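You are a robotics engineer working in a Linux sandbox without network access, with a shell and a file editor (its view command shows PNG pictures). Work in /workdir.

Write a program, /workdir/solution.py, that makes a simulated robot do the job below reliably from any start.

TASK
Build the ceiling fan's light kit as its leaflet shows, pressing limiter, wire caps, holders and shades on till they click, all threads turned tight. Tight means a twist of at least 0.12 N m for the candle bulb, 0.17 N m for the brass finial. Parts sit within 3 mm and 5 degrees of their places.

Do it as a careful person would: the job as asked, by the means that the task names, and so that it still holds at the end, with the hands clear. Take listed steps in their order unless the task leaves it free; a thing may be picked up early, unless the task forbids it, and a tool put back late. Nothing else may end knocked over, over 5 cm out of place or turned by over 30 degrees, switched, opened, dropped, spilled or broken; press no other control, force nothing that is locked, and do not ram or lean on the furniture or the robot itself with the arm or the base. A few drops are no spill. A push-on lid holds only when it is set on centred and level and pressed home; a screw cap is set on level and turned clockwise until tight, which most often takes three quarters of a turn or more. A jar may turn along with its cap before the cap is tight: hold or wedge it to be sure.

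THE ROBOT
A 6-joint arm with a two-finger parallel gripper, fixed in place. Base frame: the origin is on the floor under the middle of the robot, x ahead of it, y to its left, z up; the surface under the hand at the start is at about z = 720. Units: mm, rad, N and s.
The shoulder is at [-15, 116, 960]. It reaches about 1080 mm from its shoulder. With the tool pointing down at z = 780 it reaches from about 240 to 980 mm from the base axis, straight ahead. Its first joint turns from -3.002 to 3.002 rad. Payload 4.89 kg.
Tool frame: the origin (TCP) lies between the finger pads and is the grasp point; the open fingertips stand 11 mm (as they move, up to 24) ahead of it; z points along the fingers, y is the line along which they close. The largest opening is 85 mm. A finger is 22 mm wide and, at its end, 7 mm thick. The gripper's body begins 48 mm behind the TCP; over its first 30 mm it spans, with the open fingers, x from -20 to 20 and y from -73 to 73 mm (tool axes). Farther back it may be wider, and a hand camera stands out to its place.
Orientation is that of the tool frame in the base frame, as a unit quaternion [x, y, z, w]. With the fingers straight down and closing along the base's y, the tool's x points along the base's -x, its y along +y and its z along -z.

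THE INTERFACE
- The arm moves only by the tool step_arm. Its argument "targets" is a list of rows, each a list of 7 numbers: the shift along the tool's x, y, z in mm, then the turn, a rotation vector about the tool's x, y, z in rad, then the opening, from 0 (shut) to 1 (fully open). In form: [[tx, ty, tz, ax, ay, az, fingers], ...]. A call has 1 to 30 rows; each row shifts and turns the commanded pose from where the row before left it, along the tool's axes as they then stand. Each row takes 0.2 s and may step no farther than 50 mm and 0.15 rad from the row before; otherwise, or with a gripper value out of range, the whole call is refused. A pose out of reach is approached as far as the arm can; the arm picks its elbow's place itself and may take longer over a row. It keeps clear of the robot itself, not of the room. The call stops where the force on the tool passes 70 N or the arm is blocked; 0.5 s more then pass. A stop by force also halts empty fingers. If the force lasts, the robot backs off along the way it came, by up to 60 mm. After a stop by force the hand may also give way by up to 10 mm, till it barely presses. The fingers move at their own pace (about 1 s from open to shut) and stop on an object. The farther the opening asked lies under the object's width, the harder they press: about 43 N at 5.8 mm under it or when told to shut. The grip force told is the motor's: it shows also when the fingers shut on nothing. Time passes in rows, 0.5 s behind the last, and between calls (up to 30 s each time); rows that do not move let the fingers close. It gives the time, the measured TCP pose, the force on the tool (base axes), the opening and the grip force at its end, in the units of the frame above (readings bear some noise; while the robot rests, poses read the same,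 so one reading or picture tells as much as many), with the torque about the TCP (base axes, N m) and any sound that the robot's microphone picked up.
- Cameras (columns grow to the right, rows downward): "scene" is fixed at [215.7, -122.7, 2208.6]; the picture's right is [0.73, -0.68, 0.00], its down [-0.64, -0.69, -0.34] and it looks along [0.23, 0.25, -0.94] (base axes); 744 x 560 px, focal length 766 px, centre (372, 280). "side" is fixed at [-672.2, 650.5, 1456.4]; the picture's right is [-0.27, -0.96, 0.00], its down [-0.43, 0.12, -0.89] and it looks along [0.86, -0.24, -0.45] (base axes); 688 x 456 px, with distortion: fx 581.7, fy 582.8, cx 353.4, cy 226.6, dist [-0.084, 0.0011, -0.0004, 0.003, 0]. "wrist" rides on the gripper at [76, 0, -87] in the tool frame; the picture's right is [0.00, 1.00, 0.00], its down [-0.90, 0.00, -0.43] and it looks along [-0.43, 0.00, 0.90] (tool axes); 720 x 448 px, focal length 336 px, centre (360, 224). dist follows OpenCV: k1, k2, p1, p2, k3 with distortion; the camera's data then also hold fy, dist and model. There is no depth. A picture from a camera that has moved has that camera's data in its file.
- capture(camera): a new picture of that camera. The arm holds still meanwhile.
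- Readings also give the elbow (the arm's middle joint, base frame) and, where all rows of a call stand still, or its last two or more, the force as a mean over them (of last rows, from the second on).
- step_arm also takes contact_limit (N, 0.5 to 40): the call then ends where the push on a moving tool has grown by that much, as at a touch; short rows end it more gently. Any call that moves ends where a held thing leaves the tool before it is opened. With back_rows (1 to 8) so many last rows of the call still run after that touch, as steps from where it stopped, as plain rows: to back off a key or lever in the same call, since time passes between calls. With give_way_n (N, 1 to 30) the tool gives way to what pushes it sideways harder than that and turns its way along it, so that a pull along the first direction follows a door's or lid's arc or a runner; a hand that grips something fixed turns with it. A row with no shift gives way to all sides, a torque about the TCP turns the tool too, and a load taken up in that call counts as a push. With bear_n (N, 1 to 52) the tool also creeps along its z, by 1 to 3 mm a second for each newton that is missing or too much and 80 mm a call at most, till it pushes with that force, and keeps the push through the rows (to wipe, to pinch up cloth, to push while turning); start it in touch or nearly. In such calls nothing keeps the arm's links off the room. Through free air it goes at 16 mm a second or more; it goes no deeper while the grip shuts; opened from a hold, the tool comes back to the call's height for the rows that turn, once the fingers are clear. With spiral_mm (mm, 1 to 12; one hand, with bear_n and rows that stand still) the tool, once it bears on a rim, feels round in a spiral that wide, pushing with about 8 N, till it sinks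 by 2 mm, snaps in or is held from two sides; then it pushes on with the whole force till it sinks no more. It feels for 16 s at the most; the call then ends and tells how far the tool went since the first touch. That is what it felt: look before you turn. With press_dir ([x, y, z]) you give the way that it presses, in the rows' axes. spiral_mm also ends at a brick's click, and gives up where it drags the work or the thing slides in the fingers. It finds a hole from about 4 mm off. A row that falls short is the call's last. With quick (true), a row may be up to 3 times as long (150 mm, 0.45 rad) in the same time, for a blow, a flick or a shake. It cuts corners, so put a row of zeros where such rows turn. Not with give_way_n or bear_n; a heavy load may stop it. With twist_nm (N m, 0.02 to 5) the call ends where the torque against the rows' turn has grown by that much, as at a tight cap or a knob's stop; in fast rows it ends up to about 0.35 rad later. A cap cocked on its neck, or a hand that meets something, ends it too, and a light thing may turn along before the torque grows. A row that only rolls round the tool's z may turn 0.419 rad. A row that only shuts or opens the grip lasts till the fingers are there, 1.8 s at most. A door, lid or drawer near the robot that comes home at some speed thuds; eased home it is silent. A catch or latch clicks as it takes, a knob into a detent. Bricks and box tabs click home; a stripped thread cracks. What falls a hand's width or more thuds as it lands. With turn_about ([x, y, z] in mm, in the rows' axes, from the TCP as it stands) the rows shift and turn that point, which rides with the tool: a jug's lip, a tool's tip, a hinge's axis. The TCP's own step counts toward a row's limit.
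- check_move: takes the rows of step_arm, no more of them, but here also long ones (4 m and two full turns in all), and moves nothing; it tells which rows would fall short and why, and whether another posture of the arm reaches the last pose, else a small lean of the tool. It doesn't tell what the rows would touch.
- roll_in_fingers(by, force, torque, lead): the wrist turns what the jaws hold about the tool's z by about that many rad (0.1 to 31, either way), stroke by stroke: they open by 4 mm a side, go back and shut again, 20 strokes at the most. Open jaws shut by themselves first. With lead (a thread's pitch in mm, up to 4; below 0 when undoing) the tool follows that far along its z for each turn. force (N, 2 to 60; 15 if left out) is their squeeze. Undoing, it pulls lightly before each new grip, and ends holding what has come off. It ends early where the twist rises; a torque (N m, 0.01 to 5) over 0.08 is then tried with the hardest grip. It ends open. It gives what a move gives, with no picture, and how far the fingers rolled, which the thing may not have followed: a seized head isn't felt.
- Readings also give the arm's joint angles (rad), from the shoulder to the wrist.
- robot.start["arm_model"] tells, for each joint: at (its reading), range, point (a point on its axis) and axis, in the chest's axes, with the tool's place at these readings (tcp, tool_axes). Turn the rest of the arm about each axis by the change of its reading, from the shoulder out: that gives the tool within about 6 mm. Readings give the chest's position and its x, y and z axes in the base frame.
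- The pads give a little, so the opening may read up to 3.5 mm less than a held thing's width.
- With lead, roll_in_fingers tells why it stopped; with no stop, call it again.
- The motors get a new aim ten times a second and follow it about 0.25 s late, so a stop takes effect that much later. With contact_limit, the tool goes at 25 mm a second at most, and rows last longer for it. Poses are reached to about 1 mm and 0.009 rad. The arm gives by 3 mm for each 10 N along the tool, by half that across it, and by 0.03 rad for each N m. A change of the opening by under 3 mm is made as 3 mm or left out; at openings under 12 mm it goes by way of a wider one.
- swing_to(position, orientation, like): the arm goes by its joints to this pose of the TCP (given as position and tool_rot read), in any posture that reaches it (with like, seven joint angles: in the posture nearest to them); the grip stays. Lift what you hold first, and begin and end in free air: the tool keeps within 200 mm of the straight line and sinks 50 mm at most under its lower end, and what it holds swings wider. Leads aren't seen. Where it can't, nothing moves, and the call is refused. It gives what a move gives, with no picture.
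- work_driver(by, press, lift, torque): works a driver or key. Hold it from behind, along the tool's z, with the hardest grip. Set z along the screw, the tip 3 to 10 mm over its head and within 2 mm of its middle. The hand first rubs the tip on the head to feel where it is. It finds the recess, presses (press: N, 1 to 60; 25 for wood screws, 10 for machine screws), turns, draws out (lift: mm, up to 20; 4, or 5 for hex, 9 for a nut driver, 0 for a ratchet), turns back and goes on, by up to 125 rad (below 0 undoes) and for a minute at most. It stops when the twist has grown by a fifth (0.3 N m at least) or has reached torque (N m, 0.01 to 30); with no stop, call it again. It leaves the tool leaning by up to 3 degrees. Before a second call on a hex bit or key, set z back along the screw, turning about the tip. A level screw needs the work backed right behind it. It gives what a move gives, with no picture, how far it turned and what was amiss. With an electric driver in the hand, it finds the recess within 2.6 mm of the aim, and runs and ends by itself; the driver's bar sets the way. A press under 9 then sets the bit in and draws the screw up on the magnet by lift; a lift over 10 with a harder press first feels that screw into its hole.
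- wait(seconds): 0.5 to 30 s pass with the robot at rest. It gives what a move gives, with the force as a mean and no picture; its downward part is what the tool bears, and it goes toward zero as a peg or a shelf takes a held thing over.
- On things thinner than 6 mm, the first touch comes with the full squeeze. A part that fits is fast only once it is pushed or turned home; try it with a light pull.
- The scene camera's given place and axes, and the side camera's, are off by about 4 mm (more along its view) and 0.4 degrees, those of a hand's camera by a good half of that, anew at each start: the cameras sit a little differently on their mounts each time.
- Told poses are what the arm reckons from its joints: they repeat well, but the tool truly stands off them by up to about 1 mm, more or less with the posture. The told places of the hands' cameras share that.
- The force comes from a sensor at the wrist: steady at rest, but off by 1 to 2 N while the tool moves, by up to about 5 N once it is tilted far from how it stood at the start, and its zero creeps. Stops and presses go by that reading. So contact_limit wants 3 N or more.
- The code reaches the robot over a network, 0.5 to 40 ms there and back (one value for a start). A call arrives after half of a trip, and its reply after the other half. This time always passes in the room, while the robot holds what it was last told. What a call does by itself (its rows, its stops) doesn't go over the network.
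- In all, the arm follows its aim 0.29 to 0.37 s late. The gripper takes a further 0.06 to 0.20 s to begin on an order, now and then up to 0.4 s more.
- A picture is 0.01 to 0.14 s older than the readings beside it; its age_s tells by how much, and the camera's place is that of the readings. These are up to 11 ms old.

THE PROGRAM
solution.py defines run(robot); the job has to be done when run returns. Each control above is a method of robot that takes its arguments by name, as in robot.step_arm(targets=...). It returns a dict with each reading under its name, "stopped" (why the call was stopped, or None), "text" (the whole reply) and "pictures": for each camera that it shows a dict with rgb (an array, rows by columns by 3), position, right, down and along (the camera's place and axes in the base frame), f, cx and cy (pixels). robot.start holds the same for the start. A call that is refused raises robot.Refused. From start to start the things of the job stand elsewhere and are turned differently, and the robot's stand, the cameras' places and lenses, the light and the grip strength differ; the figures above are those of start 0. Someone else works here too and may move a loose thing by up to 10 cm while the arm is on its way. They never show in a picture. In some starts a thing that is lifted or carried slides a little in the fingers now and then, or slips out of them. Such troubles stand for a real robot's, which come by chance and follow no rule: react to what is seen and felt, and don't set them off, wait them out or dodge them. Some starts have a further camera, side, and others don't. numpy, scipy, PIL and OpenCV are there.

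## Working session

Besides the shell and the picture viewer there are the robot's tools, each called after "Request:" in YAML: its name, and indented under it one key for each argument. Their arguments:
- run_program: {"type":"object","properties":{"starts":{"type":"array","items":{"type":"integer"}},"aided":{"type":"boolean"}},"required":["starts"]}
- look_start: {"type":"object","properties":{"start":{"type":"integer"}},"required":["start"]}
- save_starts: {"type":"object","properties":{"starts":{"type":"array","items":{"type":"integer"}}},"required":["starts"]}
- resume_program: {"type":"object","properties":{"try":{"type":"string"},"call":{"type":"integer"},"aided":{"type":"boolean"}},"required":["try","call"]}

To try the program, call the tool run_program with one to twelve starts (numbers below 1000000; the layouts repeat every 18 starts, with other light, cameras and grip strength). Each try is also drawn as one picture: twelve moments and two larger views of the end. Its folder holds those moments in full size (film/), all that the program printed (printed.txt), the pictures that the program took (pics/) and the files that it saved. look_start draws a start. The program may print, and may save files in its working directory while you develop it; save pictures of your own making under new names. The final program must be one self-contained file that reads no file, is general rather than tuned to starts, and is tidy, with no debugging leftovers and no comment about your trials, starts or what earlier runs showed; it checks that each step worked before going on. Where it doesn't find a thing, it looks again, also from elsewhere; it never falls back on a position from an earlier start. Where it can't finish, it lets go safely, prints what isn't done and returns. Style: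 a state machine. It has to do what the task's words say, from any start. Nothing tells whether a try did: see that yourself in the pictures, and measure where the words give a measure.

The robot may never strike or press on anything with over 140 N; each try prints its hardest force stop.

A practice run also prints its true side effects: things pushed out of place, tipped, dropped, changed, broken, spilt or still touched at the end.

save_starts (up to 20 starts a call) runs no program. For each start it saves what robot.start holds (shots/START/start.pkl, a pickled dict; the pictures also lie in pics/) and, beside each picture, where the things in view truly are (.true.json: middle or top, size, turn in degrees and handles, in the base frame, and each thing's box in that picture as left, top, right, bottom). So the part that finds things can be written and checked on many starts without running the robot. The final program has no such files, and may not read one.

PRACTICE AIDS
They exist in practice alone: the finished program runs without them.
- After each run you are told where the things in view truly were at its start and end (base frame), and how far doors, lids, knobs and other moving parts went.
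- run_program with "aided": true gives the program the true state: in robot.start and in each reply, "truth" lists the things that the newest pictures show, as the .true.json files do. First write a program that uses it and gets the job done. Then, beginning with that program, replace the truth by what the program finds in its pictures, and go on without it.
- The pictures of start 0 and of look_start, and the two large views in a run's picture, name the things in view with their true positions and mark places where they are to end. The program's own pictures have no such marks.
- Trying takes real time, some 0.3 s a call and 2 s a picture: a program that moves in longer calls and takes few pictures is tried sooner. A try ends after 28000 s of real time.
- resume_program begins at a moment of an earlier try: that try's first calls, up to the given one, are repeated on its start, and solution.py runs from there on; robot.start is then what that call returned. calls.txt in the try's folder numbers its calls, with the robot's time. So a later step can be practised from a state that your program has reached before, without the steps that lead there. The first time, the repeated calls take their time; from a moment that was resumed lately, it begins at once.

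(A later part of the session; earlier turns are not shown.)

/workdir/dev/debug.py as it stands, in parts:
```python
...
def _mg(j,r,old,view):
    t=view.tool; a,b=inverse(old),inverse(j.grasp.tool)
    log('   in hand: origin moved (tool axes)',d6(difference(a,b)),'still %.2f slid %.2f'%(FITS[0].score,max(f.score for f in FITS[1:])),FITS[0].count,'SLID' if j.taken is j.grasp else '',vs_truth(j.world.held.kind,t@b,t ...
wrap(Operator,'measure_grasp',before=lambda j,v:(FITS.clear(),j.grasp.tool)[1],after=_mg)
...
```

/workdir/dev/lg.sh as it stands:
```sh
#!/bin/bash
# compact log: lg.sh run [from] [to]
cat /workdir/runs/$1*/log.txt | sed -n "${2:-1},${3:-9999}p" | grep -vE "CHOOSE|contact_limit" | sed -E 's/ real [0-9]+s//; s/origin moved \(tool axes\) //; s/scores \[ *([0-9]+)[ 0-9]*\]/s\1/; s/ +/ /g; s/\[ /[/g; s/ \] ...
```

```bash
cd /workdir; for r in runs/04[12568]_start*; do awk -v r=$(basename $r) '/CARRY|PARK/{k=$5" "$6} /SLID/{print r,k,$0}' $r/log.txt | sed -E 's/ real//; s/\[[0-9]+s (c[0-9]+) p[0-9]+\]/\1/; s/in hand: origin moved \(tool axes\)//; s/ +/ /g' | cut -c1-130; done; W=170 dev/lg.sh 048_start36 | sed -n 8,62p | grep -v "saw fitter"
```

```text
041_start10 wire cap c186 [0. 0. 0. 0. 0. 0.] still 0.17 slid 0.51 39 SLID truth-est [ 0.1 0.1 -0.7] tilt 98/97
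041_start10 holder c356 [0. 0. 0. 0. 0. 0.] still 0.31 slid 0.42 425 SLID truth-est [-0.1 -0.5 2. ] tilt 1/1
041_start10 holder c380 [ 2.7 -0. 6.6 -0.2 0.1 0.6] still 0.08 slid 0.51 402 SLID truth-est [ 1.5 1.1 -0.3] tilt 1/1
041_start7 wire cap c103 [ 1.2 0.2 1.2 -0.3 -0. 0.3] still 0.04 slid 0.79 15 SLID truth-est [-1.6 0.7 1.8] tilt 3/0
041_start7 bulb c366 [ 3.7 0.6 3.3 -0.6 -0. 0.3] still 0.25 slid 0.64 121 SLID truth-est [-0.3 -0.3 0.3] tilt 2/0
042_start11 bulb c381 [0. 0. 0. 0. 0. 0.] still 0.31 slid 0.36 115 SLID truth-est [-2.4 -0.1 2.2] tilt 1/0
042_start11 bulb c562 [0. 0. 0. 0. 0. 0.] still 0.28 slid 0.30 116 SLID truth-est [-0.2 0.5 2.1] tilt 1/0
042_start13 bulb c512 [0. 0. 0. 0. 0. 0.] still 0.07 slid 0.14 168 SLID truth-est [0.4 2.7 2.8] tilt 93/95
042_start13 bulb c529 [0. 0. 0. 0. 0. 0.] still 0.26 slid 0.47 117 SLID truth-est [-1.5 -0.1 1.8] tilt 3/0
042_start13 bulb c532 [0. 0. 0. 0. 0. 0.] still 0.25 slid 0.48 117 SLID truth-est [-1.6 0. 2.7] tilt 3/0
042_start16 wire cap c95 [0. 0. 0. 0. 0. 0.] still 0.28 slid 0.72 11 SLID truth-est [-0.7 0.2 0.8] tilt 1/0
042_start16 wire cap c98 [0. 0. 0. 0. 0. 0.] still 0.27 slid 0.63 11 SLID truth-est [-0.8 -0.3 1.1] tilt 1/0
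042_start17 wire cap c127 [0. 0. 0. 0. 0. 0.] still 0.25 slid 0.33 37 SLID truth-est [ 0.2 1.1 -0.4] tilt 90/97
042_start19 bulb c437 [ 3.8 0.1 2.4 -0.3 -0.1 0.1] still 0.16 slid 0.48 114 SLID truth-est [-0.3 -0.7 0.6] tilt 3/0
045_start14 shade c666 [0. 0. 0. 0. 0. 0.] still 0.33 slid 0.51 348 SLID 
045_start14 shade c669 [0. 0. 0. 0. 0. 0.] still 0.33 slid 0.51 348 SLID 
045_start16 bulb c472 [0. 0. 0. 0. 0. 0.] still 0.31 slid 0.37 102 SLID 
045_start16 shade c614 [0. 0. 0. 0. 0. 0.] still 0.34 slid 0.58 338 SLID 
045_start16 shade c650 [0. 0. 0. 0. 0. 0.] still 0.34 slid 0.55 334 SLID 
045_start16 shade c653 [0. 0. 0. 0. 0. 0.] still 0.33 slid 0.53 334 SLID 
045_start20 wire cap c142 [0. 0. 0. 0. 0. 0.] still 0.15 slid 0.79 26 SLID 
045_start20 wire cap c145 [0. 0. 0. 0. 0. 0.] still 0.04 slid 0.66 23 SLID 
045_start24 shade c551 [-1.1 3.5 5.4 -1.8 -0.1 -0.7] still 0.27 slid 0.66 347 SLID 
045_start24 shade c619 [ 0.8 0.7 3.6 -0.3 0.6 -0.2] still 0.46 slid 0.69 351 SLID 
045_start25 wire cap c72 [0. 0. 0. 0. 0. 0.] still 0.02 slid 0.57 41 SLID 
045_start25 wire cap c75 [0. 0. 0. 0. 0. 0.] still 0.09 slid 0.18 53 SLID 
045_start26 bulb c398 [ 0. 1.5 0.4 -2.4 0. -0.3] still 0.52 slid 0.69 149 SLID 
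046_start27 bulb c365 [0. 0. 0. 0. 0. 0.] still 0.33 slid 0.33 7 SLID 
046_start28 limiter c60 [0. 0. 0. 0. 0. 0.] still 0.34 slid 0.74 55 SLID 
046_start28 limiter c63 [0. 0. 0. 0. 0. 0.] still 0.29 slid 0.72 52 SLID 
046_start29 bulb c387 [0. 0. 0. 0. 0. 0.] still 0.33 slid 0.33 8 SLID 
046_start30 wire cap c90 [0. 0. 0. 0. 0. 0.] still 0.27 slid 0.72 82 SLID 
046_start30 finial c241 [-0. 1.6 0.2 -0.4 0. -0.3] still 0.16 slid 0.62 132 SLID 
046_start30 holder c315 [0. 0. 0. 0. 0. 0.] still 0.24 slid 0.46 443 SLID 
046_start30 holder c318 [0. 0. 0. 0. 0. 0.] still 0.25 slid 0.31 443 SLID 
046_start30 holder c342 [-0.9 1.4 1.8 0.3 -0.2 -0.3] still 0.22 slid 0.52 434 SLID 
046_start30 holder c366 [0. 0. 0. 0. 0. 0.] still 0.23 slid 0.44 434 SLID 
046_start30 holder c369 [0. 0. 0. 0. 0. 0.] still 0.26 slid 0.34 434 SLID 
046_start30 holder c390 [0. 0. 0. 0. 0. 0.] still 0.31 slid 0.33 408 SLID 
046_start30 holder c405 [0. 0. 0. 0. 0. 0.] still 0.23 slid 0.31 444 SLID 
046_start30 holder c408 [0. 0. 0. 0. 0. 0.] still 0.24 slid 0.42 442 SLID 
046_start30 bulb c477 [0. 0. 0. 0. 0. 0.] still 0.22 slid 0.44 138 SLID 
046_start30 bulb c524 [ 0. 1.7 0.1 -2.4 0.1 -0.5] still 0.31 slid 0.69 166 SLID 
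046_start30 bulb c540 [0. 0. 0. 0. 0. 0.] still 0.29 slid 0.30 126 SLID 
046_start30 bulb c543 [0. 0. 0. 0. 0. 0.] still 0.29 slid 0.34 128 SLID 
046_start30 bulb c595 [-0.2 1.1 -0.6 -2.4 0.1 -0.2] still 0.17 slid 0.53 176 SLID 
046_start30 bulb c611 [0. 0. 0. 0. 0. 0.] still 0.15 slid 0.34 131 SLID 
046_start30 bulb c614 [0. 0. 0. 0. 0. 0.] still 0.22 slid 0.28 131 SLID 
046_start30 bulb c616 [0. 0. 0. 0. 0. 0.] still 0.29 slid 0.28 131 SLID 
046_start30 shade c670 [0. 0. 0. 0. 0. 0.] still 0.21 slid 0.21 370 SLID 
046_start30 shade c673 [0. 0. 0. 0. 0. 0.] still 0.18 slid 0.20 368 SLID 
048_start31 bulb c653 [0. 0. 0. 0. 0. 0.] still 0.14 slid 0.18 176 SLID 
048_start36 limiter c208 [ 1. -0.2 2.4 0.2 2.3 -0.2] still 0.24 slid 0.54 55 SLID 
048_start36 shade c1024 [0. 0. 0. 0. 0. 0.] still 0.12 slid 0.42 378 SLID 
048_start36 shade c1027 [0. 0. 0. 0. 0. 0.] still 0.11 slid 0.41 379 SLID 
c64 p19 CARRY limiter
c67 p19 in hand: [0.7 0.2 0.3 -0.2 0.2 0.1] still 0.38 slid 0.65 76 
c70 p20 INSERT limiter
c71 p20 in hand: [0. 0. 0. 0. 0. 0.] still 0.24 slid 0.54 57 
c74 p21 feel short 14.8 F [-1.3, 0.4, 0.5]
c75 p21 {'bear_n': 11} [526.3, 295.5, 836.5] F [-3.9, -0.8, 10.9] o 24.2 
c79 p21 feel short 14.7 F [-0.2, -0.2, -0.1]
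c80 p21 {'bear_n': 11} [525.1, 297.1, 836.4] F [-3.8, -2.5, 13.1] o 24.2 
c84 p21 feel short 10.2 F [-0.2, 0.3, 0.6]
c85 p21 {'bear_n': 11} [527.9, 294.5, 831.7] F [-2.3, -0.3, 10.5] o 24.2 
c89 p21 feel short 14.1 F [0.1, -0.3, 1.0]
c90 p21 {'bear_n': 11} [526.4, 294.3, 831.8] F [0.8, -1.5, 10.2] o 24.2 
c93 p21 feel short 10.4 F [2.7, 1.4, -0.3]
c94 p21 {'bear_n': 11} [526.5, 294.4, 831.8] F [1.0, -0.8, 11.4] o 24.2 
c98 p21 feel short 14.4 F [-0.1, -0.6, -0.4]
c99 p21 {'bear_n': 11} [527.4, 295.2, 831.7] F [-3.3, -5.8, 9.7] o 24.2 
c102 p21 feel short 10.2 F [-0.6, -5.8, 1.4]
c103 p21 {'bear_n': 11} [527.2, 295.2, 831.7] F [-2.8, -6.7, 10.8] o 24.2 
c104 p21 !! limiter: it does not go into its seat
c104 p21 RECOVER limiter
c106 p21 CARRY limiter
c108 p21 in hand: [0 0. 0. 0 0 0.] still 0.42 slid 0.69 76 
c111 p22 INSERT limiter
c112 p22 in hand: [0. 0. 0. 0. 0. 0.] still 0.28 slid 0.53 63 
c115 p23 feel short 14.8 F [-0.5, -0.3, 0.2]
c116 p23 {'bear_n': 11} [526.2, 296.0, 836.4] F [-2.7, -1.4, 10.6] o 24.2 
c120 p23 feel short 14.8 F [-0.9, -0.4, 0.3]
c121 p23 {'bear_n': 11} [524.4, 297.8, 836.5] F [-3.6, -1.9, 11.1] o 24.2 
c125 p23 feel short 10.1 F [-0.9, 0.5, 0.9]
c126 p23 {'bear_n': 11} [527.4, 294.4, 831.6] F [-4.0, 1.8, 10.7] o 24.2 
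c130 p23 feel short 14.7 F [0.0, 0.0, 0.1]
c131 p23 {'bear_n': 11} [524.9, 294.8, 836.3] F [-2.2, 0.0, 9.9] o 24.2 
c135 p23 feel short 14.3 F [0.2, -1.5, -0.3]
c136 p23 {'bear_n': 11} [527.1, 295.9, 835.3] F [-4.9, -4.3, 11.0] o 24.2 
c137 p23 !! limiter: it does not go into its seat
c137 p23 RECOVER limiter
c139 p23 CARRY limiter
c141 p23 in hand: [0 0.1 0. 0 0. 0.1] still 0.43 slid 0.64 76 
c144 p24 INSERT limiter
c145 p24 in hand: [-0.2 -0.3 -0.1 0.2 0 -0.5] still 0.37 slid 0.53 75 
c148 p25 feel short 14.7 F [-0.4, 0.0, 0.5]
c149 p25 {'bear_n': 11} [526.8, 296.8, 836.3] F [-1.1, -0.7, 10.2] o 24.2 
c153 p25 feel short 14.5 F [0.0, -0.8, 0.0]
c154 p25 {'bear_n': 11} [524.7, 297.7, 836.1] F [-3.2, -2.7, 12.6] o 24.2 
c158 p25 feel short 13.7 F [-0.4, 0.2, 0.2]
c159 p25 {'bear_n': 11} [527.6, 294.5, 831.6] F [-5.2, 1.3, 9.6] o 24.2 
c162 p25 feel short 10.0 F [-0.8, -0.2, 0.4]
c163 p25 {'bear_n': 11} [527.7, 294.5, 831.6] F [-3.1, -0.6, 9.6] o 24.2 
c167 p25 feel short 14.5 F [-0.1, -0.3, 0.1]
```

View /workdir/runs/048_start37/film.png

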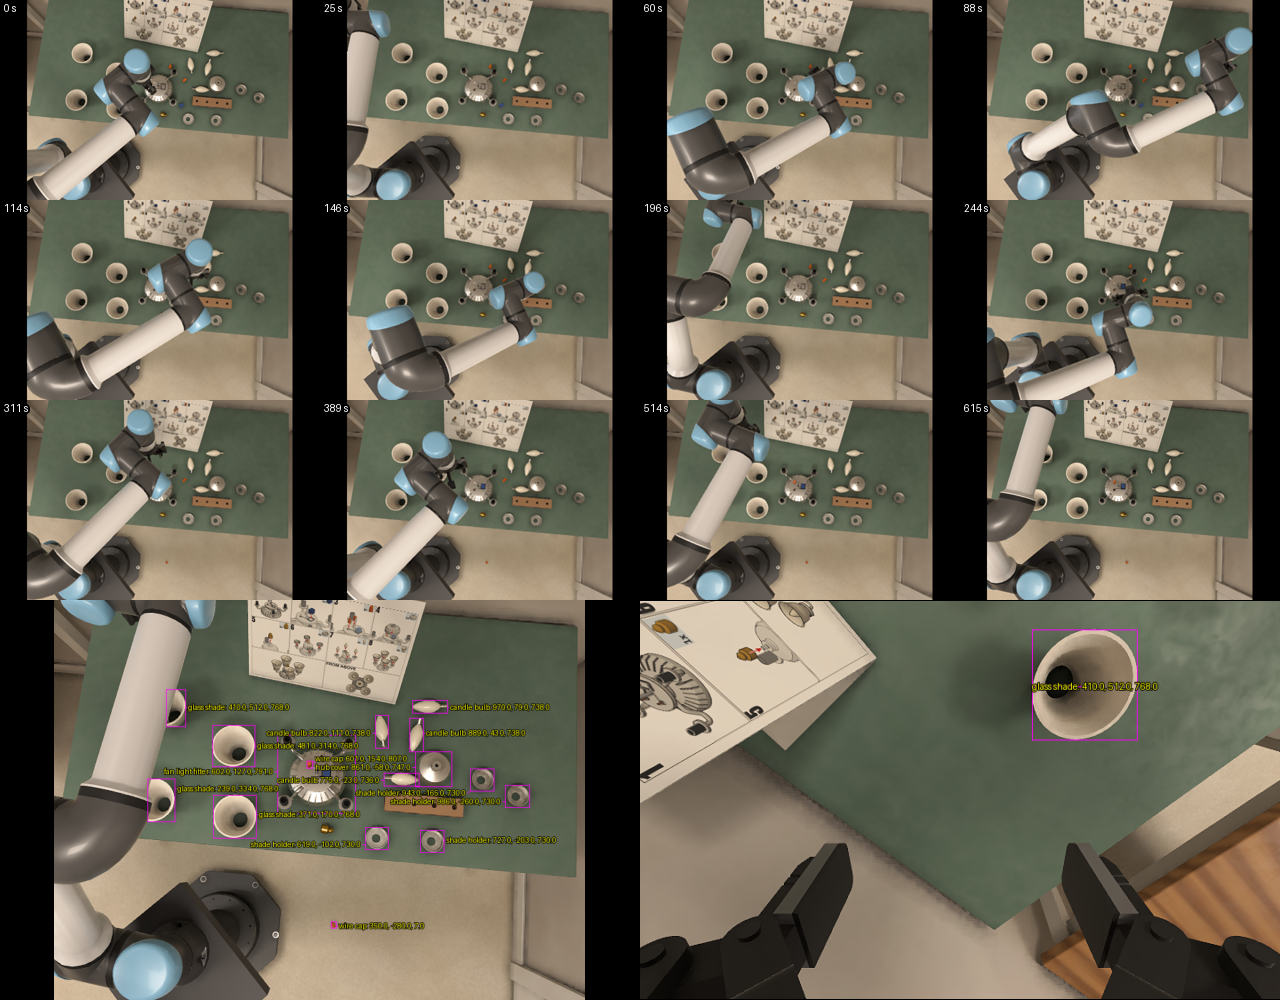

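```bash
cd /workdir && wc -l src/* && cat src/10_frames.py src/20_shapes.py src/25_kit.py
```

```text
   221 src/10_frames.py
   165 src/20_shapes.py
   188 src/25_kit.py
   214 src/30_vision.py
   132 src/35_search.py
   202 src/40_world.py
   350 src/50_planner.py
   244 src/60_operator.py
   419 src/70_job.py
  2135 total
"""Builds the light kit of a ceiling fan in the order of its leaflet.

All things are found and measured with the wrist camera, by fitting shape models to the edges in its
pictures. Lengths are in mm, angles in rad, and poses are 4 x 4 matrices in the base frame.
"""
import functools
import itertools
from dataclasses import dataclass, field, replace

import cv2
import numpy as np
from scipy import ndimage
from scipy.spatial.transform import Rotation


class Setback(Exception):
    """A step did not work; the state machine decides how to go on."""


# ---------------------------------------------------------------------------------------------- frames

EX, EY, UP = np.eye(3)
DEG = np.pi / 180


def norm(v):
    return np.linalg.norm(v, axis=-1)


def unit(v):
    v = np.asarray(v, float)
    return v / np.maximum(norm(v), 1e-9)[..., None]


def heading(angle):
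    return np.array([np.cos(angle), np.sin(angle), 0.0])


def bearing(v):
    return np.arctan2(v[1], v[0])


def spin(vector):
    return Rotation.from_rotvec(vector).as_matrix()


def axes(z, x):
    """The rotation with this z axis whose x axis lies nearest to x."""
    z = unit(z)
    x = unit(x - z * (x @ z))
    return np.column_stack([x, np.cross(z, x), z])


def frame(origin=(0, 0, 0), rotation=np.eye(3)):
    pose = np.eye(4)
    pose[:3, :3], pose[:3, 3] = rotation, origin
    return pose


def inverse(pose):
    return frame(-pose[:3, :3].T @ pose[:3, 3], pose[:3, :3].T)


def apply(pose, points):
    return points @ pose[:3, :3].T + pose[:3, 3]


def shifted(pose, by):
    return frame(pose[:3, 3] + by, pose[:3, :3])


def yawed(angle, origin=(0, 0, 0)):
    return frame(origin, spin(UP * angle))


def nudged(pose, change):
    """The pose after a shift and a turn about its own origin, both along the outer axes."""
    return frame(pose[:3, 3] + change[:3], spin(change[3:]) @ pose[:3, :3])


def difference(pose, other):
    """The change that nudges the one pose into the other."""
    turn = Rotation.from_matrix(other[:3, :3] @ pose[:3, :3].T).as_rotvec()
    return np.concatenate([other[:3, 3] - pose[:3, 3], turn])


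def between(pose, other, step, turn_step=0.14):
    """Evenly spaced poses after the one, up to the other."""
    change = difference(pose, other)
    count = int(max(norm(change[:3]) / step, norm(change[3:]) / turn_step)) + 1
    return [nudged(pose, change * k / count) for k in range(1, count + 1)]


def all_round(count):
    return np.arange(count) * 2 * np.pi / count


def angle_between(a, b):
    return np.arccos(np.clip(unit(a) @ unit(b), -1, 1))


# ------------------------------------------------------------------------------------------ kinematics

SHOULDER = np.array([60.0, 0.0, 960.0])
UPPER_ARM, FOREARM, SIDE_STEP, WRIST, HAND = 425.0, 392.0, 134.0, 100.0, 242.1
NEAREST = 280.0
JOINT_LOW = np.array([-2.9, -0.25, 0.16, 0.6, 0.35, -2.98])
JOINT_HIGH = np.array([2.9, 1.9, 2.8, 4.25, 2.35, 2.98])


def arm_plane(swing):
    """The outward and the sideward direction of the arm at this angle of its first joint."""
    zero = np.zeros_like(swing)
    return np.stack([np.cos(swing), np.sin(swing), zero], -1), np.stack([-np.sin(swing), np.cos(swing), zero], -1)


def pitched(out, angle):
    return np.sin(angle)[..., None] * out + np.cos(angle)[..., None] * UP


def tool_at(joints):
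    swing, lift, elbow, pitch, yaw, roll = joints
    out, side = arm_plane(swing)
    link = lift + elbow - pitch + np.pi / 2
    z = pitched(out, link + np.pi / 2) * np.sin(yaw) + side * np.cos(yaw)
    back = -pitched(out, link)
    end = SHOULDER + UPPER_ARM * pitched(out, lift) + FOREARM * pitched(out, lift + elbow) + SIDE_STEP * side
    return frame(end - WRIST * back + HAND * z, axes(z, back * np.cos(roll) + np.cross(z, back) * np.sin(roll)))


def solve_arm(tools):
    """Joint angles for a stack of tool poses, whether they can be taken, and balls (centre, radius) round the links."""
    tools = np.asarray(tools)
    x, z = tools[:, :3, 0], tools[:, :3, 2]
    centre = tools[:, :3, 3] - HAND * z - SHOULDER
    radius = norm(centre[:, :2])
    swing = np.arctan2(centre[:, 1], centre[:, 0]) - np.arcsin(SIDE_STEP / np.maximum(radius, SIDE_STEP))
    out, side = arm_plane(swing)
    link = np.arctan2((z * out).sum(1), z[:, 2]) % (2 * np.pi) - np.pi / 2
    along = pitched(out, link)
    end = centre - WRIST * along
    far, high = (end * out).sum(1), end[:, 2]
    cosine = (far ** 2 + high ** 2 - UPPER_ARM ** 2 - FOREARM ** 2) / (2 * UPPER_ARM * FOREARM)
    elbow = np.arccos(np.clip(cosine, -1, 1))
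    lift = np.arctan2(far, high) - np.arctan2(FOREARM * np.sin(elbow), UPPER_ARM + FOREARM * np.cos(elbow))
    roll = np.arctan2((x * np.cross(z, -along)).sum(1), -(x * along).sum(1))
    yaw = np.arccos(np.clip((z * side).sum(1), -1, 1))
    joints = np.stack([swing, lift, elbow, lift + elbow + np.pi / 2 - link, yaw, roll], -1)
    possible = (radius > NEAREST) & ((joints > JOINT_LOW) & (joints < JOINT_HIGH)).all(1)
    knee, first = UPPER_ARM * pitched(out, lift), end - SIDE_STEP * side
    balls = [knee + (first - knee) * share for share in (0.0, 0.2, 0.4, 0.55, 0.7, 0.85)]
    balls += [knee + 138 * side] + [first + side * k for k in (-20, 25, 75)]
    balls += [end + along * k for k in (-25, 10, 50)] + [centre + z * k for k in (-25, 10, 50, 85)]
    radii = np.array([65, 52, 48, 46, 46, 46, 65] + [48] * 9 + [44], float)
    return joints, possible, np.stack(balls, 1) + SHOULDER, radii


def outward(pose):
    return unit((pose[:3, 3] - SHOULDER) * (1, 1, 0))


FULL_OPENING = 85.0


def tip_ahead(opening):
    """How far the fingertips stand ahead of the TCP; they swing forward as they close."""
    return np.sqrt(57.3 ** 2 - (opening / 2 - 5.7) ** 2) - 32.9


# ------------------------------------------------------------------------------------------ arm driver

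def tool_pose(reading):
    return frame(reading["position"], Rotation.from_quat(reading["tool_rot"]).as_matrix())


class Arm:
    """Moves the tool through absolute poses and keeps track of the pose that the robot aims at."""

    def __init__(self, robot):
        self.robot = robot
        self.reading = robot.start
        self.pose = self.aim = tool_pose(robot.start)
        self.width = min(robot.start["opening"], FULL_OPENING)
< truncated lines 235-305 >
...angent[keep])
            (dr, dz), (nr, nz) = self.run[k], self.normals[k]
            cosine = (r - nz * (eye[2] - z) / nr) / max(norm(eye[:2]), 1e-6) if nr > 0.05 else 2
            if abs(cosine) < 1:
                count = max(1, int(np.hypot(dr, dz) / spacing))
                for side in (-1, 1):
                    out = heading(bearing(eye) + side * np.arccos(cosine))
                    line = out * dr + UP * dz
                    points.append(out * r + UP * z + np.outer((np.arange(count) + 0.5) / count, line))
                    tangents.append(np.tile(unit(line), (count, 1)))
        return np.concatenate(points), np.concatenate(tangents)

    def first_hit(self, eye, rays):
        """The share of each ray after which it meets the surface (infinite if it does not)."""
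        (r, z), (dr, dz) = self.start.T, self.run.T
        dz = np.where(np.abs(dz) < 0.02, 0.02, dz)
        slope, climb = dr / dz, rays[:, 2:]
        at_eye = r + slope * (eye[2] - z)
        a = (rays[:, :2] ** 2).sum(1, keepdims=True) - (slope * climb) ** 2
        b = (rays[:, :2] @ eye[:2])[:, None] - at_eye * slope * climb
        square = b * b - a * (eye[:2] @ eye[:2] - at_eye ** 2)
        root = np.sqrt(np.maximum(square, 0))
        shares = (-b + np.stack([root, -root])) / np.where(np.abs(a) < 1e-9, 1e-9, a)
        along = (eye[2] + shares * climb - z) / dz
        real = (square > 0) & (along >= 0) & (along <= 1) & (shares > 0)
        return np.where(real, shares, np.inf).min((0, 2))

    def distance(self, points):
        place = np.stack([points[:, 2] - self.low + self.MARGIN, norm(points[:, :2])], -1) * 2
        cell = np.clip(np.round(place), 0, np.array(self.gaps.shape) - 1).astype(int)
        beyond = np.maximum(norm(place - cell) - 1, 0) / 2
        return self.gaps[cell[:, 0], cell[:, 1]] + 0.7 * beyond

    def skin(self, spacing):
        """Points all over the surface."""
        rings = []
        for start, run in zip(self.start, self.run):
            for r, z in np.linspace(start, start + run, int(norm(run) / spacing) + 1, endpoint=False):
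                turn = np.linspace(0, 2 * np.pi, int(2 * np.pi * r / spacing) + 1, endpoint=False)
                rings.append(arm_plane(turn)[0] * r + UP * z)
        return np.concatenate(rings)


class Box:
    """A block between two corners."""

    def __init__(self, corner, opposite):
        self.centre = (np.array(corner, float) + opposite) / 2
        self.half = np.abs(np.array(opposite, float) - corner) / 2
        self.radius = norm(self.half)

    def edges(self, eye, spacing):
        points, tangents = [np.zeros((0, 3))], [np.zeros((0, 3))]
        eye = eye - self.centre
        for axis, first, second in itertools.product(range(3), (-1, 1), (-1, 1)):
            signs = np.roll([0, first, second], axis)
            if (signs * eye > self.half).any():
                count = max(1, int(2 * self.half[axis] / spacing))
                shares = np.outer((np.arange(count) + 0.5) * 2 / count - 1, np.eye(3)[axis])
                points.append(self.centre + (signs + shares) * self.half)
                tangents.append(np.tile(np.eye(3)[axis], (count, 1)))
        return np.concatenate(points), np.concatenate(tangents)

    def first_hit(self, eye, rays):
        rays = np.where(np.abs(rays) < 1e-9, 1e-9, rays)
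        shares = np.stack([self.centre - self.half - eye, self.centre + self.half - eye])[:, None] / rays
        enter, leave = shares.min(0).max(1), shares.max(0).min(1)
        return np.where((enter < leave) & (enter > 0), enter, np.inf)

    def distance(self, points):
        beyond = np.abs(points - self.centre) - self.half
        return norm(np.maximum(beyond, 0)) + np.minimum(beyond.max(1), 0)

    def skin(self, spacing):
        grid = np.array(list(itertools.product(*(np.linspace(-1, 1, int(2 * half / spacing) + 2) for half in self.half))))
        return self.centre + grid[np.abs(grid).max(1) == 1] * self.half


@dataclass(eq=False)
class Piece:
    """A shape at its place in a model. Only traced pieces are matched with the edges of a picture."""
    shape: object
    pose: np.ndarray = field(default_factory=frame)
    traced: bool = True


def untraced(corner, opposite):
    return Piece(Box(corner, opposite), traced=False)


def placed(pieces, pose):
    return [Piece(piece.shape, pose @ piece.pose, piece.traced) for piece in pieces]


def corners(piece):
    return apply(piece.pose, piece.shape.centre + piece.shape.half * list(itertools.product((-1, 1), repeat=3)))


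def skin(pieces, spacing):
    return np.concatenate([apply(piece.pose, piece.shape.skin(spacing)) for piece in pieces])


def beam(start, end, depth, width, across=EX):
    """An untraced block from one point to another."""
    line = np.subtract(end, start)
    block = Box((-width / 2, -depth / 2, 0), (width / 2, depth / 2, norm(line)))
    return Piece(block, frame(start, axes(line, across)), False)


def first_hits(pieces, eye, rays):
    """The share of each ray from the eye after which it meets one of the pieces."""
    shares, directions = np.full(len(rays), np.inf), unit(rays)
    for piece in pieces:
        centre = apply(piece.pose, piece.shape.centre) - eye
        near = np.flatnonzero(centre @ centre - np.maximum(directions @ centre, 0) ** 2 < piece.shape.radius ** 2)
        for first in range(0, len(near), 4000):
            some, rotation = near[first:first + 4000], piece.pose[:3, :3]
            hits = piece.shape.first_hit((eye - piece.pose[:3, 3]) @ rotation, rays[some] @ rotation)
            shares[some] = np.minimum(shares[some], hits)
    return shares


def distances(pieces, points, within):
    """How far each point lies from the nearest piece, looking no farther than within."""
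    gaps = np.zeros(len(points)) + within
    low, high = points.min(0), points.max(0)
    for piece in pieces:
        centre = apply(piece.pose, piece.shape.centre)
        if norm(centre - np.clip(centre, low, high)) < piece.shape.radius + gaps.max():
            near = ((points - centre) ** 2).sum(1) < (piece.shape.radius + np.maximum(gaps, 0)) ** 2
            if near.any():
                gaps[near] = np.minimum(gaps[near], piece.shape.distance(apply(inverse(piece.pose), points[near])))
    return gaps


# --------------------------------------------------------------------------------------------- the kit

def turned(profile, *creases):
    return [Piece(Lathe(profile, creases))]


def lying(tilt, middle, height):
    """The pose of a part on its side, whose axis passes over the origin at this height."""
    rotation = spin(EY * tilt * DEG)
    return frame(UP * height - rotation[:, 2] * middle, rotation)


SOCKETS = [np.array([x, y, 0.0]) for x, y in ((79.2, 79.2), (-79.2, 79.2), (-79.2, -79.2), (79.2, -79.2))]
POSTS = [np.array([-20.0, y, 0.0]) for y in (-19, 19)]
RACK_HOLES = [EX * x for x in (-81, -27, 27, 81)]


def fitter_model():
    base = Lathe([(0, 0), (78, 0), (78, 9), (70, 24), (55, 37), (38, 45), (38, 66), (0, 66)])
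    pieces = [Piece(base, traced=False)]
    pieces += turned([(0, 70.5), (49.4, 70.5), (49.4, 73.5), (0, 73.5)], 2)
    pieces += turned([(0, 73.5), (4, 73.5), (4, 141.5), (3, 142.5), (0, 142.5)])
    for corner, opposite in (((13, -15), (15.1, 15)), ((34.9, -15), (37, 15)),
                             ((15.1, -15), (34.9, -12.9)), ((15.1, 12.9), (34.9, 15))):
        pieces.append(Piece(Box((*corner, 73.5), (*opposite, 79.3))))
    post = turned([(0, 73.5), (5.9, 73.5), (5.9, 75.3), (2.2, 75.3), (2.2, 86.5), (0, 86.5)], 2)
    socket = turned([(0, 62.5), (19, 62.5), (19, 65.5), (10.86, 65.5), (10.86, 95.7), (9.6, 97.7), (7.65, 97.7),
                     (7.65, 82), (0, 82)], 2, 3, 6)
    for place in POSTS:
        pieces += placed(post, frame(place))
    for place in SOCKETS:
        pieces += placed(socket, frame(place))
        course = [unit(place) * r + UP * z for r, z in ((38, 56), (62, 56), (88, 34), (108, 38), (112, 62))]
        pieces += [beam(a, b, 12, 11, np.cross(UP, place)) for a, b in zip(course, course[1:])]
    return pieces


def rack_model():
    hole = turned([(6.6, 20), (6.6, 19.9), (6.7, 19.9), (6.7, 20), (6.6, 20)], 0)
    return [Piece(Box((-105, -24, 0), (105, 24, 20)))] + [placed(hole, frame(place))[0] for place in RACK_HOLES]


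def leaflet_model():
    return [Piece(Box((-210, -1, 0), (210, 1, 297)), frame((0, -92, 3), spin(-EX * 32 * DEG))),
            untraced((-210, -95, 0), (210, 95, 3)), untraced((-170, 25, 0), (170, 45, 170))]


@dataclass
class Grip:
    """How a part is taken: its width, the place on its axis, and the least height of the pads over the table. A part
    on its side goes straight to its seat at one of the leans; to be shifted, it is taken by one of the holds
    (width, place, angle between the pads and its axis)."""
    width: float
    place: float
    floor: float
    leans: tuple = ()
    holds: tuple = ()


@dataclass
class Mount:
    """Where a part goes on the fitter, and its heights there: as it enters, as it comes to rest, and when home. It is
    brought to somewhat over its entry, may bind somewhat over its rest, and may feel so far round for its way in."""
    places: list
    entry: float
    rest: float
    home: float
    over: float = 8.0
    binds: float = 3.5
    feels: float = 5.5

    @property
    def clear(self):
        """How far over its rest the part is clear of the fitter."""
        return self.entry + self.over - self.rest


@dataclass
class Snap:
    """A part that is pressed on: the opening and the height on the part at which the fingertips press, whether it
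    can be pressed while it is held, how far the fingertips keep off its middle, away from the hub, and the radius
    at which it is pushed level if it hangs askew."""
    opening: float
    top: float
    held: bool
    aside: float = 0.0
    rim: float = 0.0


@dataclass
class Thread:
    """A part that is screwed on, with the height on the part down to which the fingers take it."""
    pitch: float
    torque: float
    tips: float


@dataclass(eq=False)
class Kind:
    """A kind of thing. It is sought by its colour and its outline over one level, turned in so many steps; each find
    is then tried in all its rests and so many ways round."""
    name: str
    pieces: list
    colour: str
    level: float
    steps: int = 1
    ways: int = 1
    rests: tuple = (np.eye(4),)
    grip: Grip = None
    mount: Mount = None
    fixing: object = None

    def __post_init__(self):
        box = np.concatenate([corners(piece) for piece in self.pieces])
        self.middle, self.height = (box.min(0) + box.max(0)) / 2, box[:, 2].max()
        self.outline = skin(self.pieces, np.ptp(box, axis=0).max() / 8)
        self.count = len(self.mount.places) if self.mount else 1
        self.round = len(self.pieces) == 1 and isinstance(self.pieces[0].shape, Lathe)


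LEAFLET = Kind("leaflet", leaflet_model(), "pale", 2, steps=72, ways=2)
FITTER = Kind("fitter", fitter_model(), "pale", 64, steps=60, ways=4)
RACK = Kind("rack", rack_model(), "wood", 15, steps=48)
LIMITER = Kind(
    "limiter", [Piece(Box((-8.85, -11.8, 0.9), (8.85, 11.8, 19.85)))], "blue", 10, ways=7,
    grip=Grip(24, 15, 9), mount=Mount([EX * 25], 79.3, 75, 73.5, binds=2.1, feels=3),
    fixing=Snap(0, 20, True, aside=3.5))
CAP = Kind(
    "wire cap", turned([(0, 11), (3.8, 11), (3.8, 0), (7.4, 0), (5.9, 21.6), (0, 21.6)], 2, 3, 4),
    "orange", 7, ways=10, rests=(lying(96.3, 11, 6.9), np.eye(4)),
    grip=Grip(14, 16.5, 1.5, (52, 44, 36), ((14.5, 11, 0), (22.3, 11, 90), (14, 18, 0), (14.8, 3, 0))),
    mount=Mount(POSTS, 86.5, 77, 75.3, feels=3), fixing=Snap(0, 22, False, aside=1.5))
COVER = Kind(
    "cover", turned([(47, 0), (41, 32), (12, 44), (12, 54), (4.67, 54), (4.67, 43), (39, 30), (44.5, 0), (47, 0)],
                    0, 1, 3, 4), "pale", 28,
    grip=Grip(24, 49, 44.8), mount=Mount([np.zeros(3)], 99.5, 73.5, 73.5, over=47))
FINIAL = Kind(
    "finial", turned([(0, 15), (5.2, 15), (5.2, 0), (8.2, 0), (12.05, 2.83), (12.05, 18.07), (5.8, 21.54), (8.3, 28.15),
                      (3.1, 34.7), (0, 34.7)], 2, 4, 5, 7, 8),
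    "brass", 12, ways=10, rests=(lying(90, 14, 12), np.eye(4)),
    grip=Grip(24, 15, 2.5, (52, 44, 35, 26), ((24, 13, 0), (34.5, 17.2, 90), (24, 20, 0), (24, 5, 0))),
    mount=Mount([np.zeros(3)], 142.5, 135.5, 127.5), fixing=Thread(1.25, 0.17, 4.5))
HOLDER = Kind(
    "holder", turned([(11.57, 0), (29.5, 0), (29.05, 20), (27.3, 20), (27.3, 4), (11.57, 4), (11.57, 0)], 1, 2, 3, 5),
    "pale", 16,
    grip=Grip(58.5, 12, 3), mount=Mount(SOCKETS, 97.7, 67, 65.5, binds=18), fixing=Snap(23.6, 4, True, rim=27))
BULB = Kind(
    "bulb", turned([(0, -2.5), (5.35, 0), (5.35, 18.95), (6.7, 18.95), (11.2, 26), (15.6, 34.6), (16.7, 39), (17.4, 46.4),
                    (16.4, 58.4), (11.85, 74.6), (5.9, 87.5), (2, 92.4), (0, 92.4)]),
    "pale", 17, steps=24, ways=2, rests=(lying(94.9, 46.4, 17.1),),
    grip=Grip(34.5, 46.4, 2.5, (44, 52, 35, 26), ((34.5, 46.4, 0), (10.6, 6, 0))),
    mount=Mount(SOCKETS, 99, 90.3, 82.8), fixing=Thread(2.5, 0.12, 35.7))
SHADE = Kind(
    "shade", turned([(20.7, 0), (24.6, 0), (24.6, 12), (26, 19), (36, 36.6), (39, 48), (47, 89), (54, 96), (49.85, 96),
                     (43, 89), (35, 48), (32, 37.5), (22, 19.5), (20.7, 12), (20.7, 0)], 0, 1, 7, 8), "pale", 92,
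    grip=Grip(6, 70, 0), mount=Mount(SOCKETS, 85.5, 71, 69.5, over=95, binds=19), fixing=Snap(85, 94.7, False))

SEARCH_ORDER = (LEAFLET, FITTER, SHADE, RACK, COVER, HOLDER, BULB, FINIAL, CAP, LIMITER)
BUILD_ORDER = (LIMITER, CAP, COVER, FINIAL, HOLDER, BULB, SHADE)
IN_RACK = frame(UP * 5.5)


# -------------------------------------------------------------------------------------------- the hand

def finger_model(opening):
    """The fingers and the palm in the tool frame."""
    tip, half = tip_ahead(opening), opening / 2
    knuckle = (0, 55 + opening * 0.1, -63 - opening * 0.28)
    finger = [untraced((-11.5, half + 0.3, tip - 39), (11.5, half + 8, tip + 0.5)),
              untraced((-9, half + 6, tip - 40), (9, half + 14, tip - 5)),
              beam((0, half + 6, tip - 30), (0, half + 22, tip - 56), 22, 30),
              beam((0, half + 6, tip - 37), (0, 13, -78), 17, 40),
              beam((0, half + 25, tip - 48), knuckle, 18, 30)]
    return finger + placed(finger, yawed(np.pi)) + [untraced((-21, -35, -80), (21, 35, -47))]


HAND_BODY = [untraced((62, -13, -112), (92, 13, -82)), beam((35, 0, -122), (68, 0, -105), 26, 12),
             untraced((-54, -22, -117), (-30, 22, -81)), untraced((-32, -45, -100), (32, 45, -78)),
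             *turned([(0, -160), (38, -160), (38, -95), (0, -95)])]


@functools.lru_cache(maxsize=None)
def hand_skin(opening):
    """Points all over the hand, and the margin that each keeps from other things."""
    points = np.concatenate([skin(finger_model(opening), 9), skin(HAND_BODY, 15)])
    return points, 0.5 + 0.05 * norm(points - UP * tip_ahead(opening))
```

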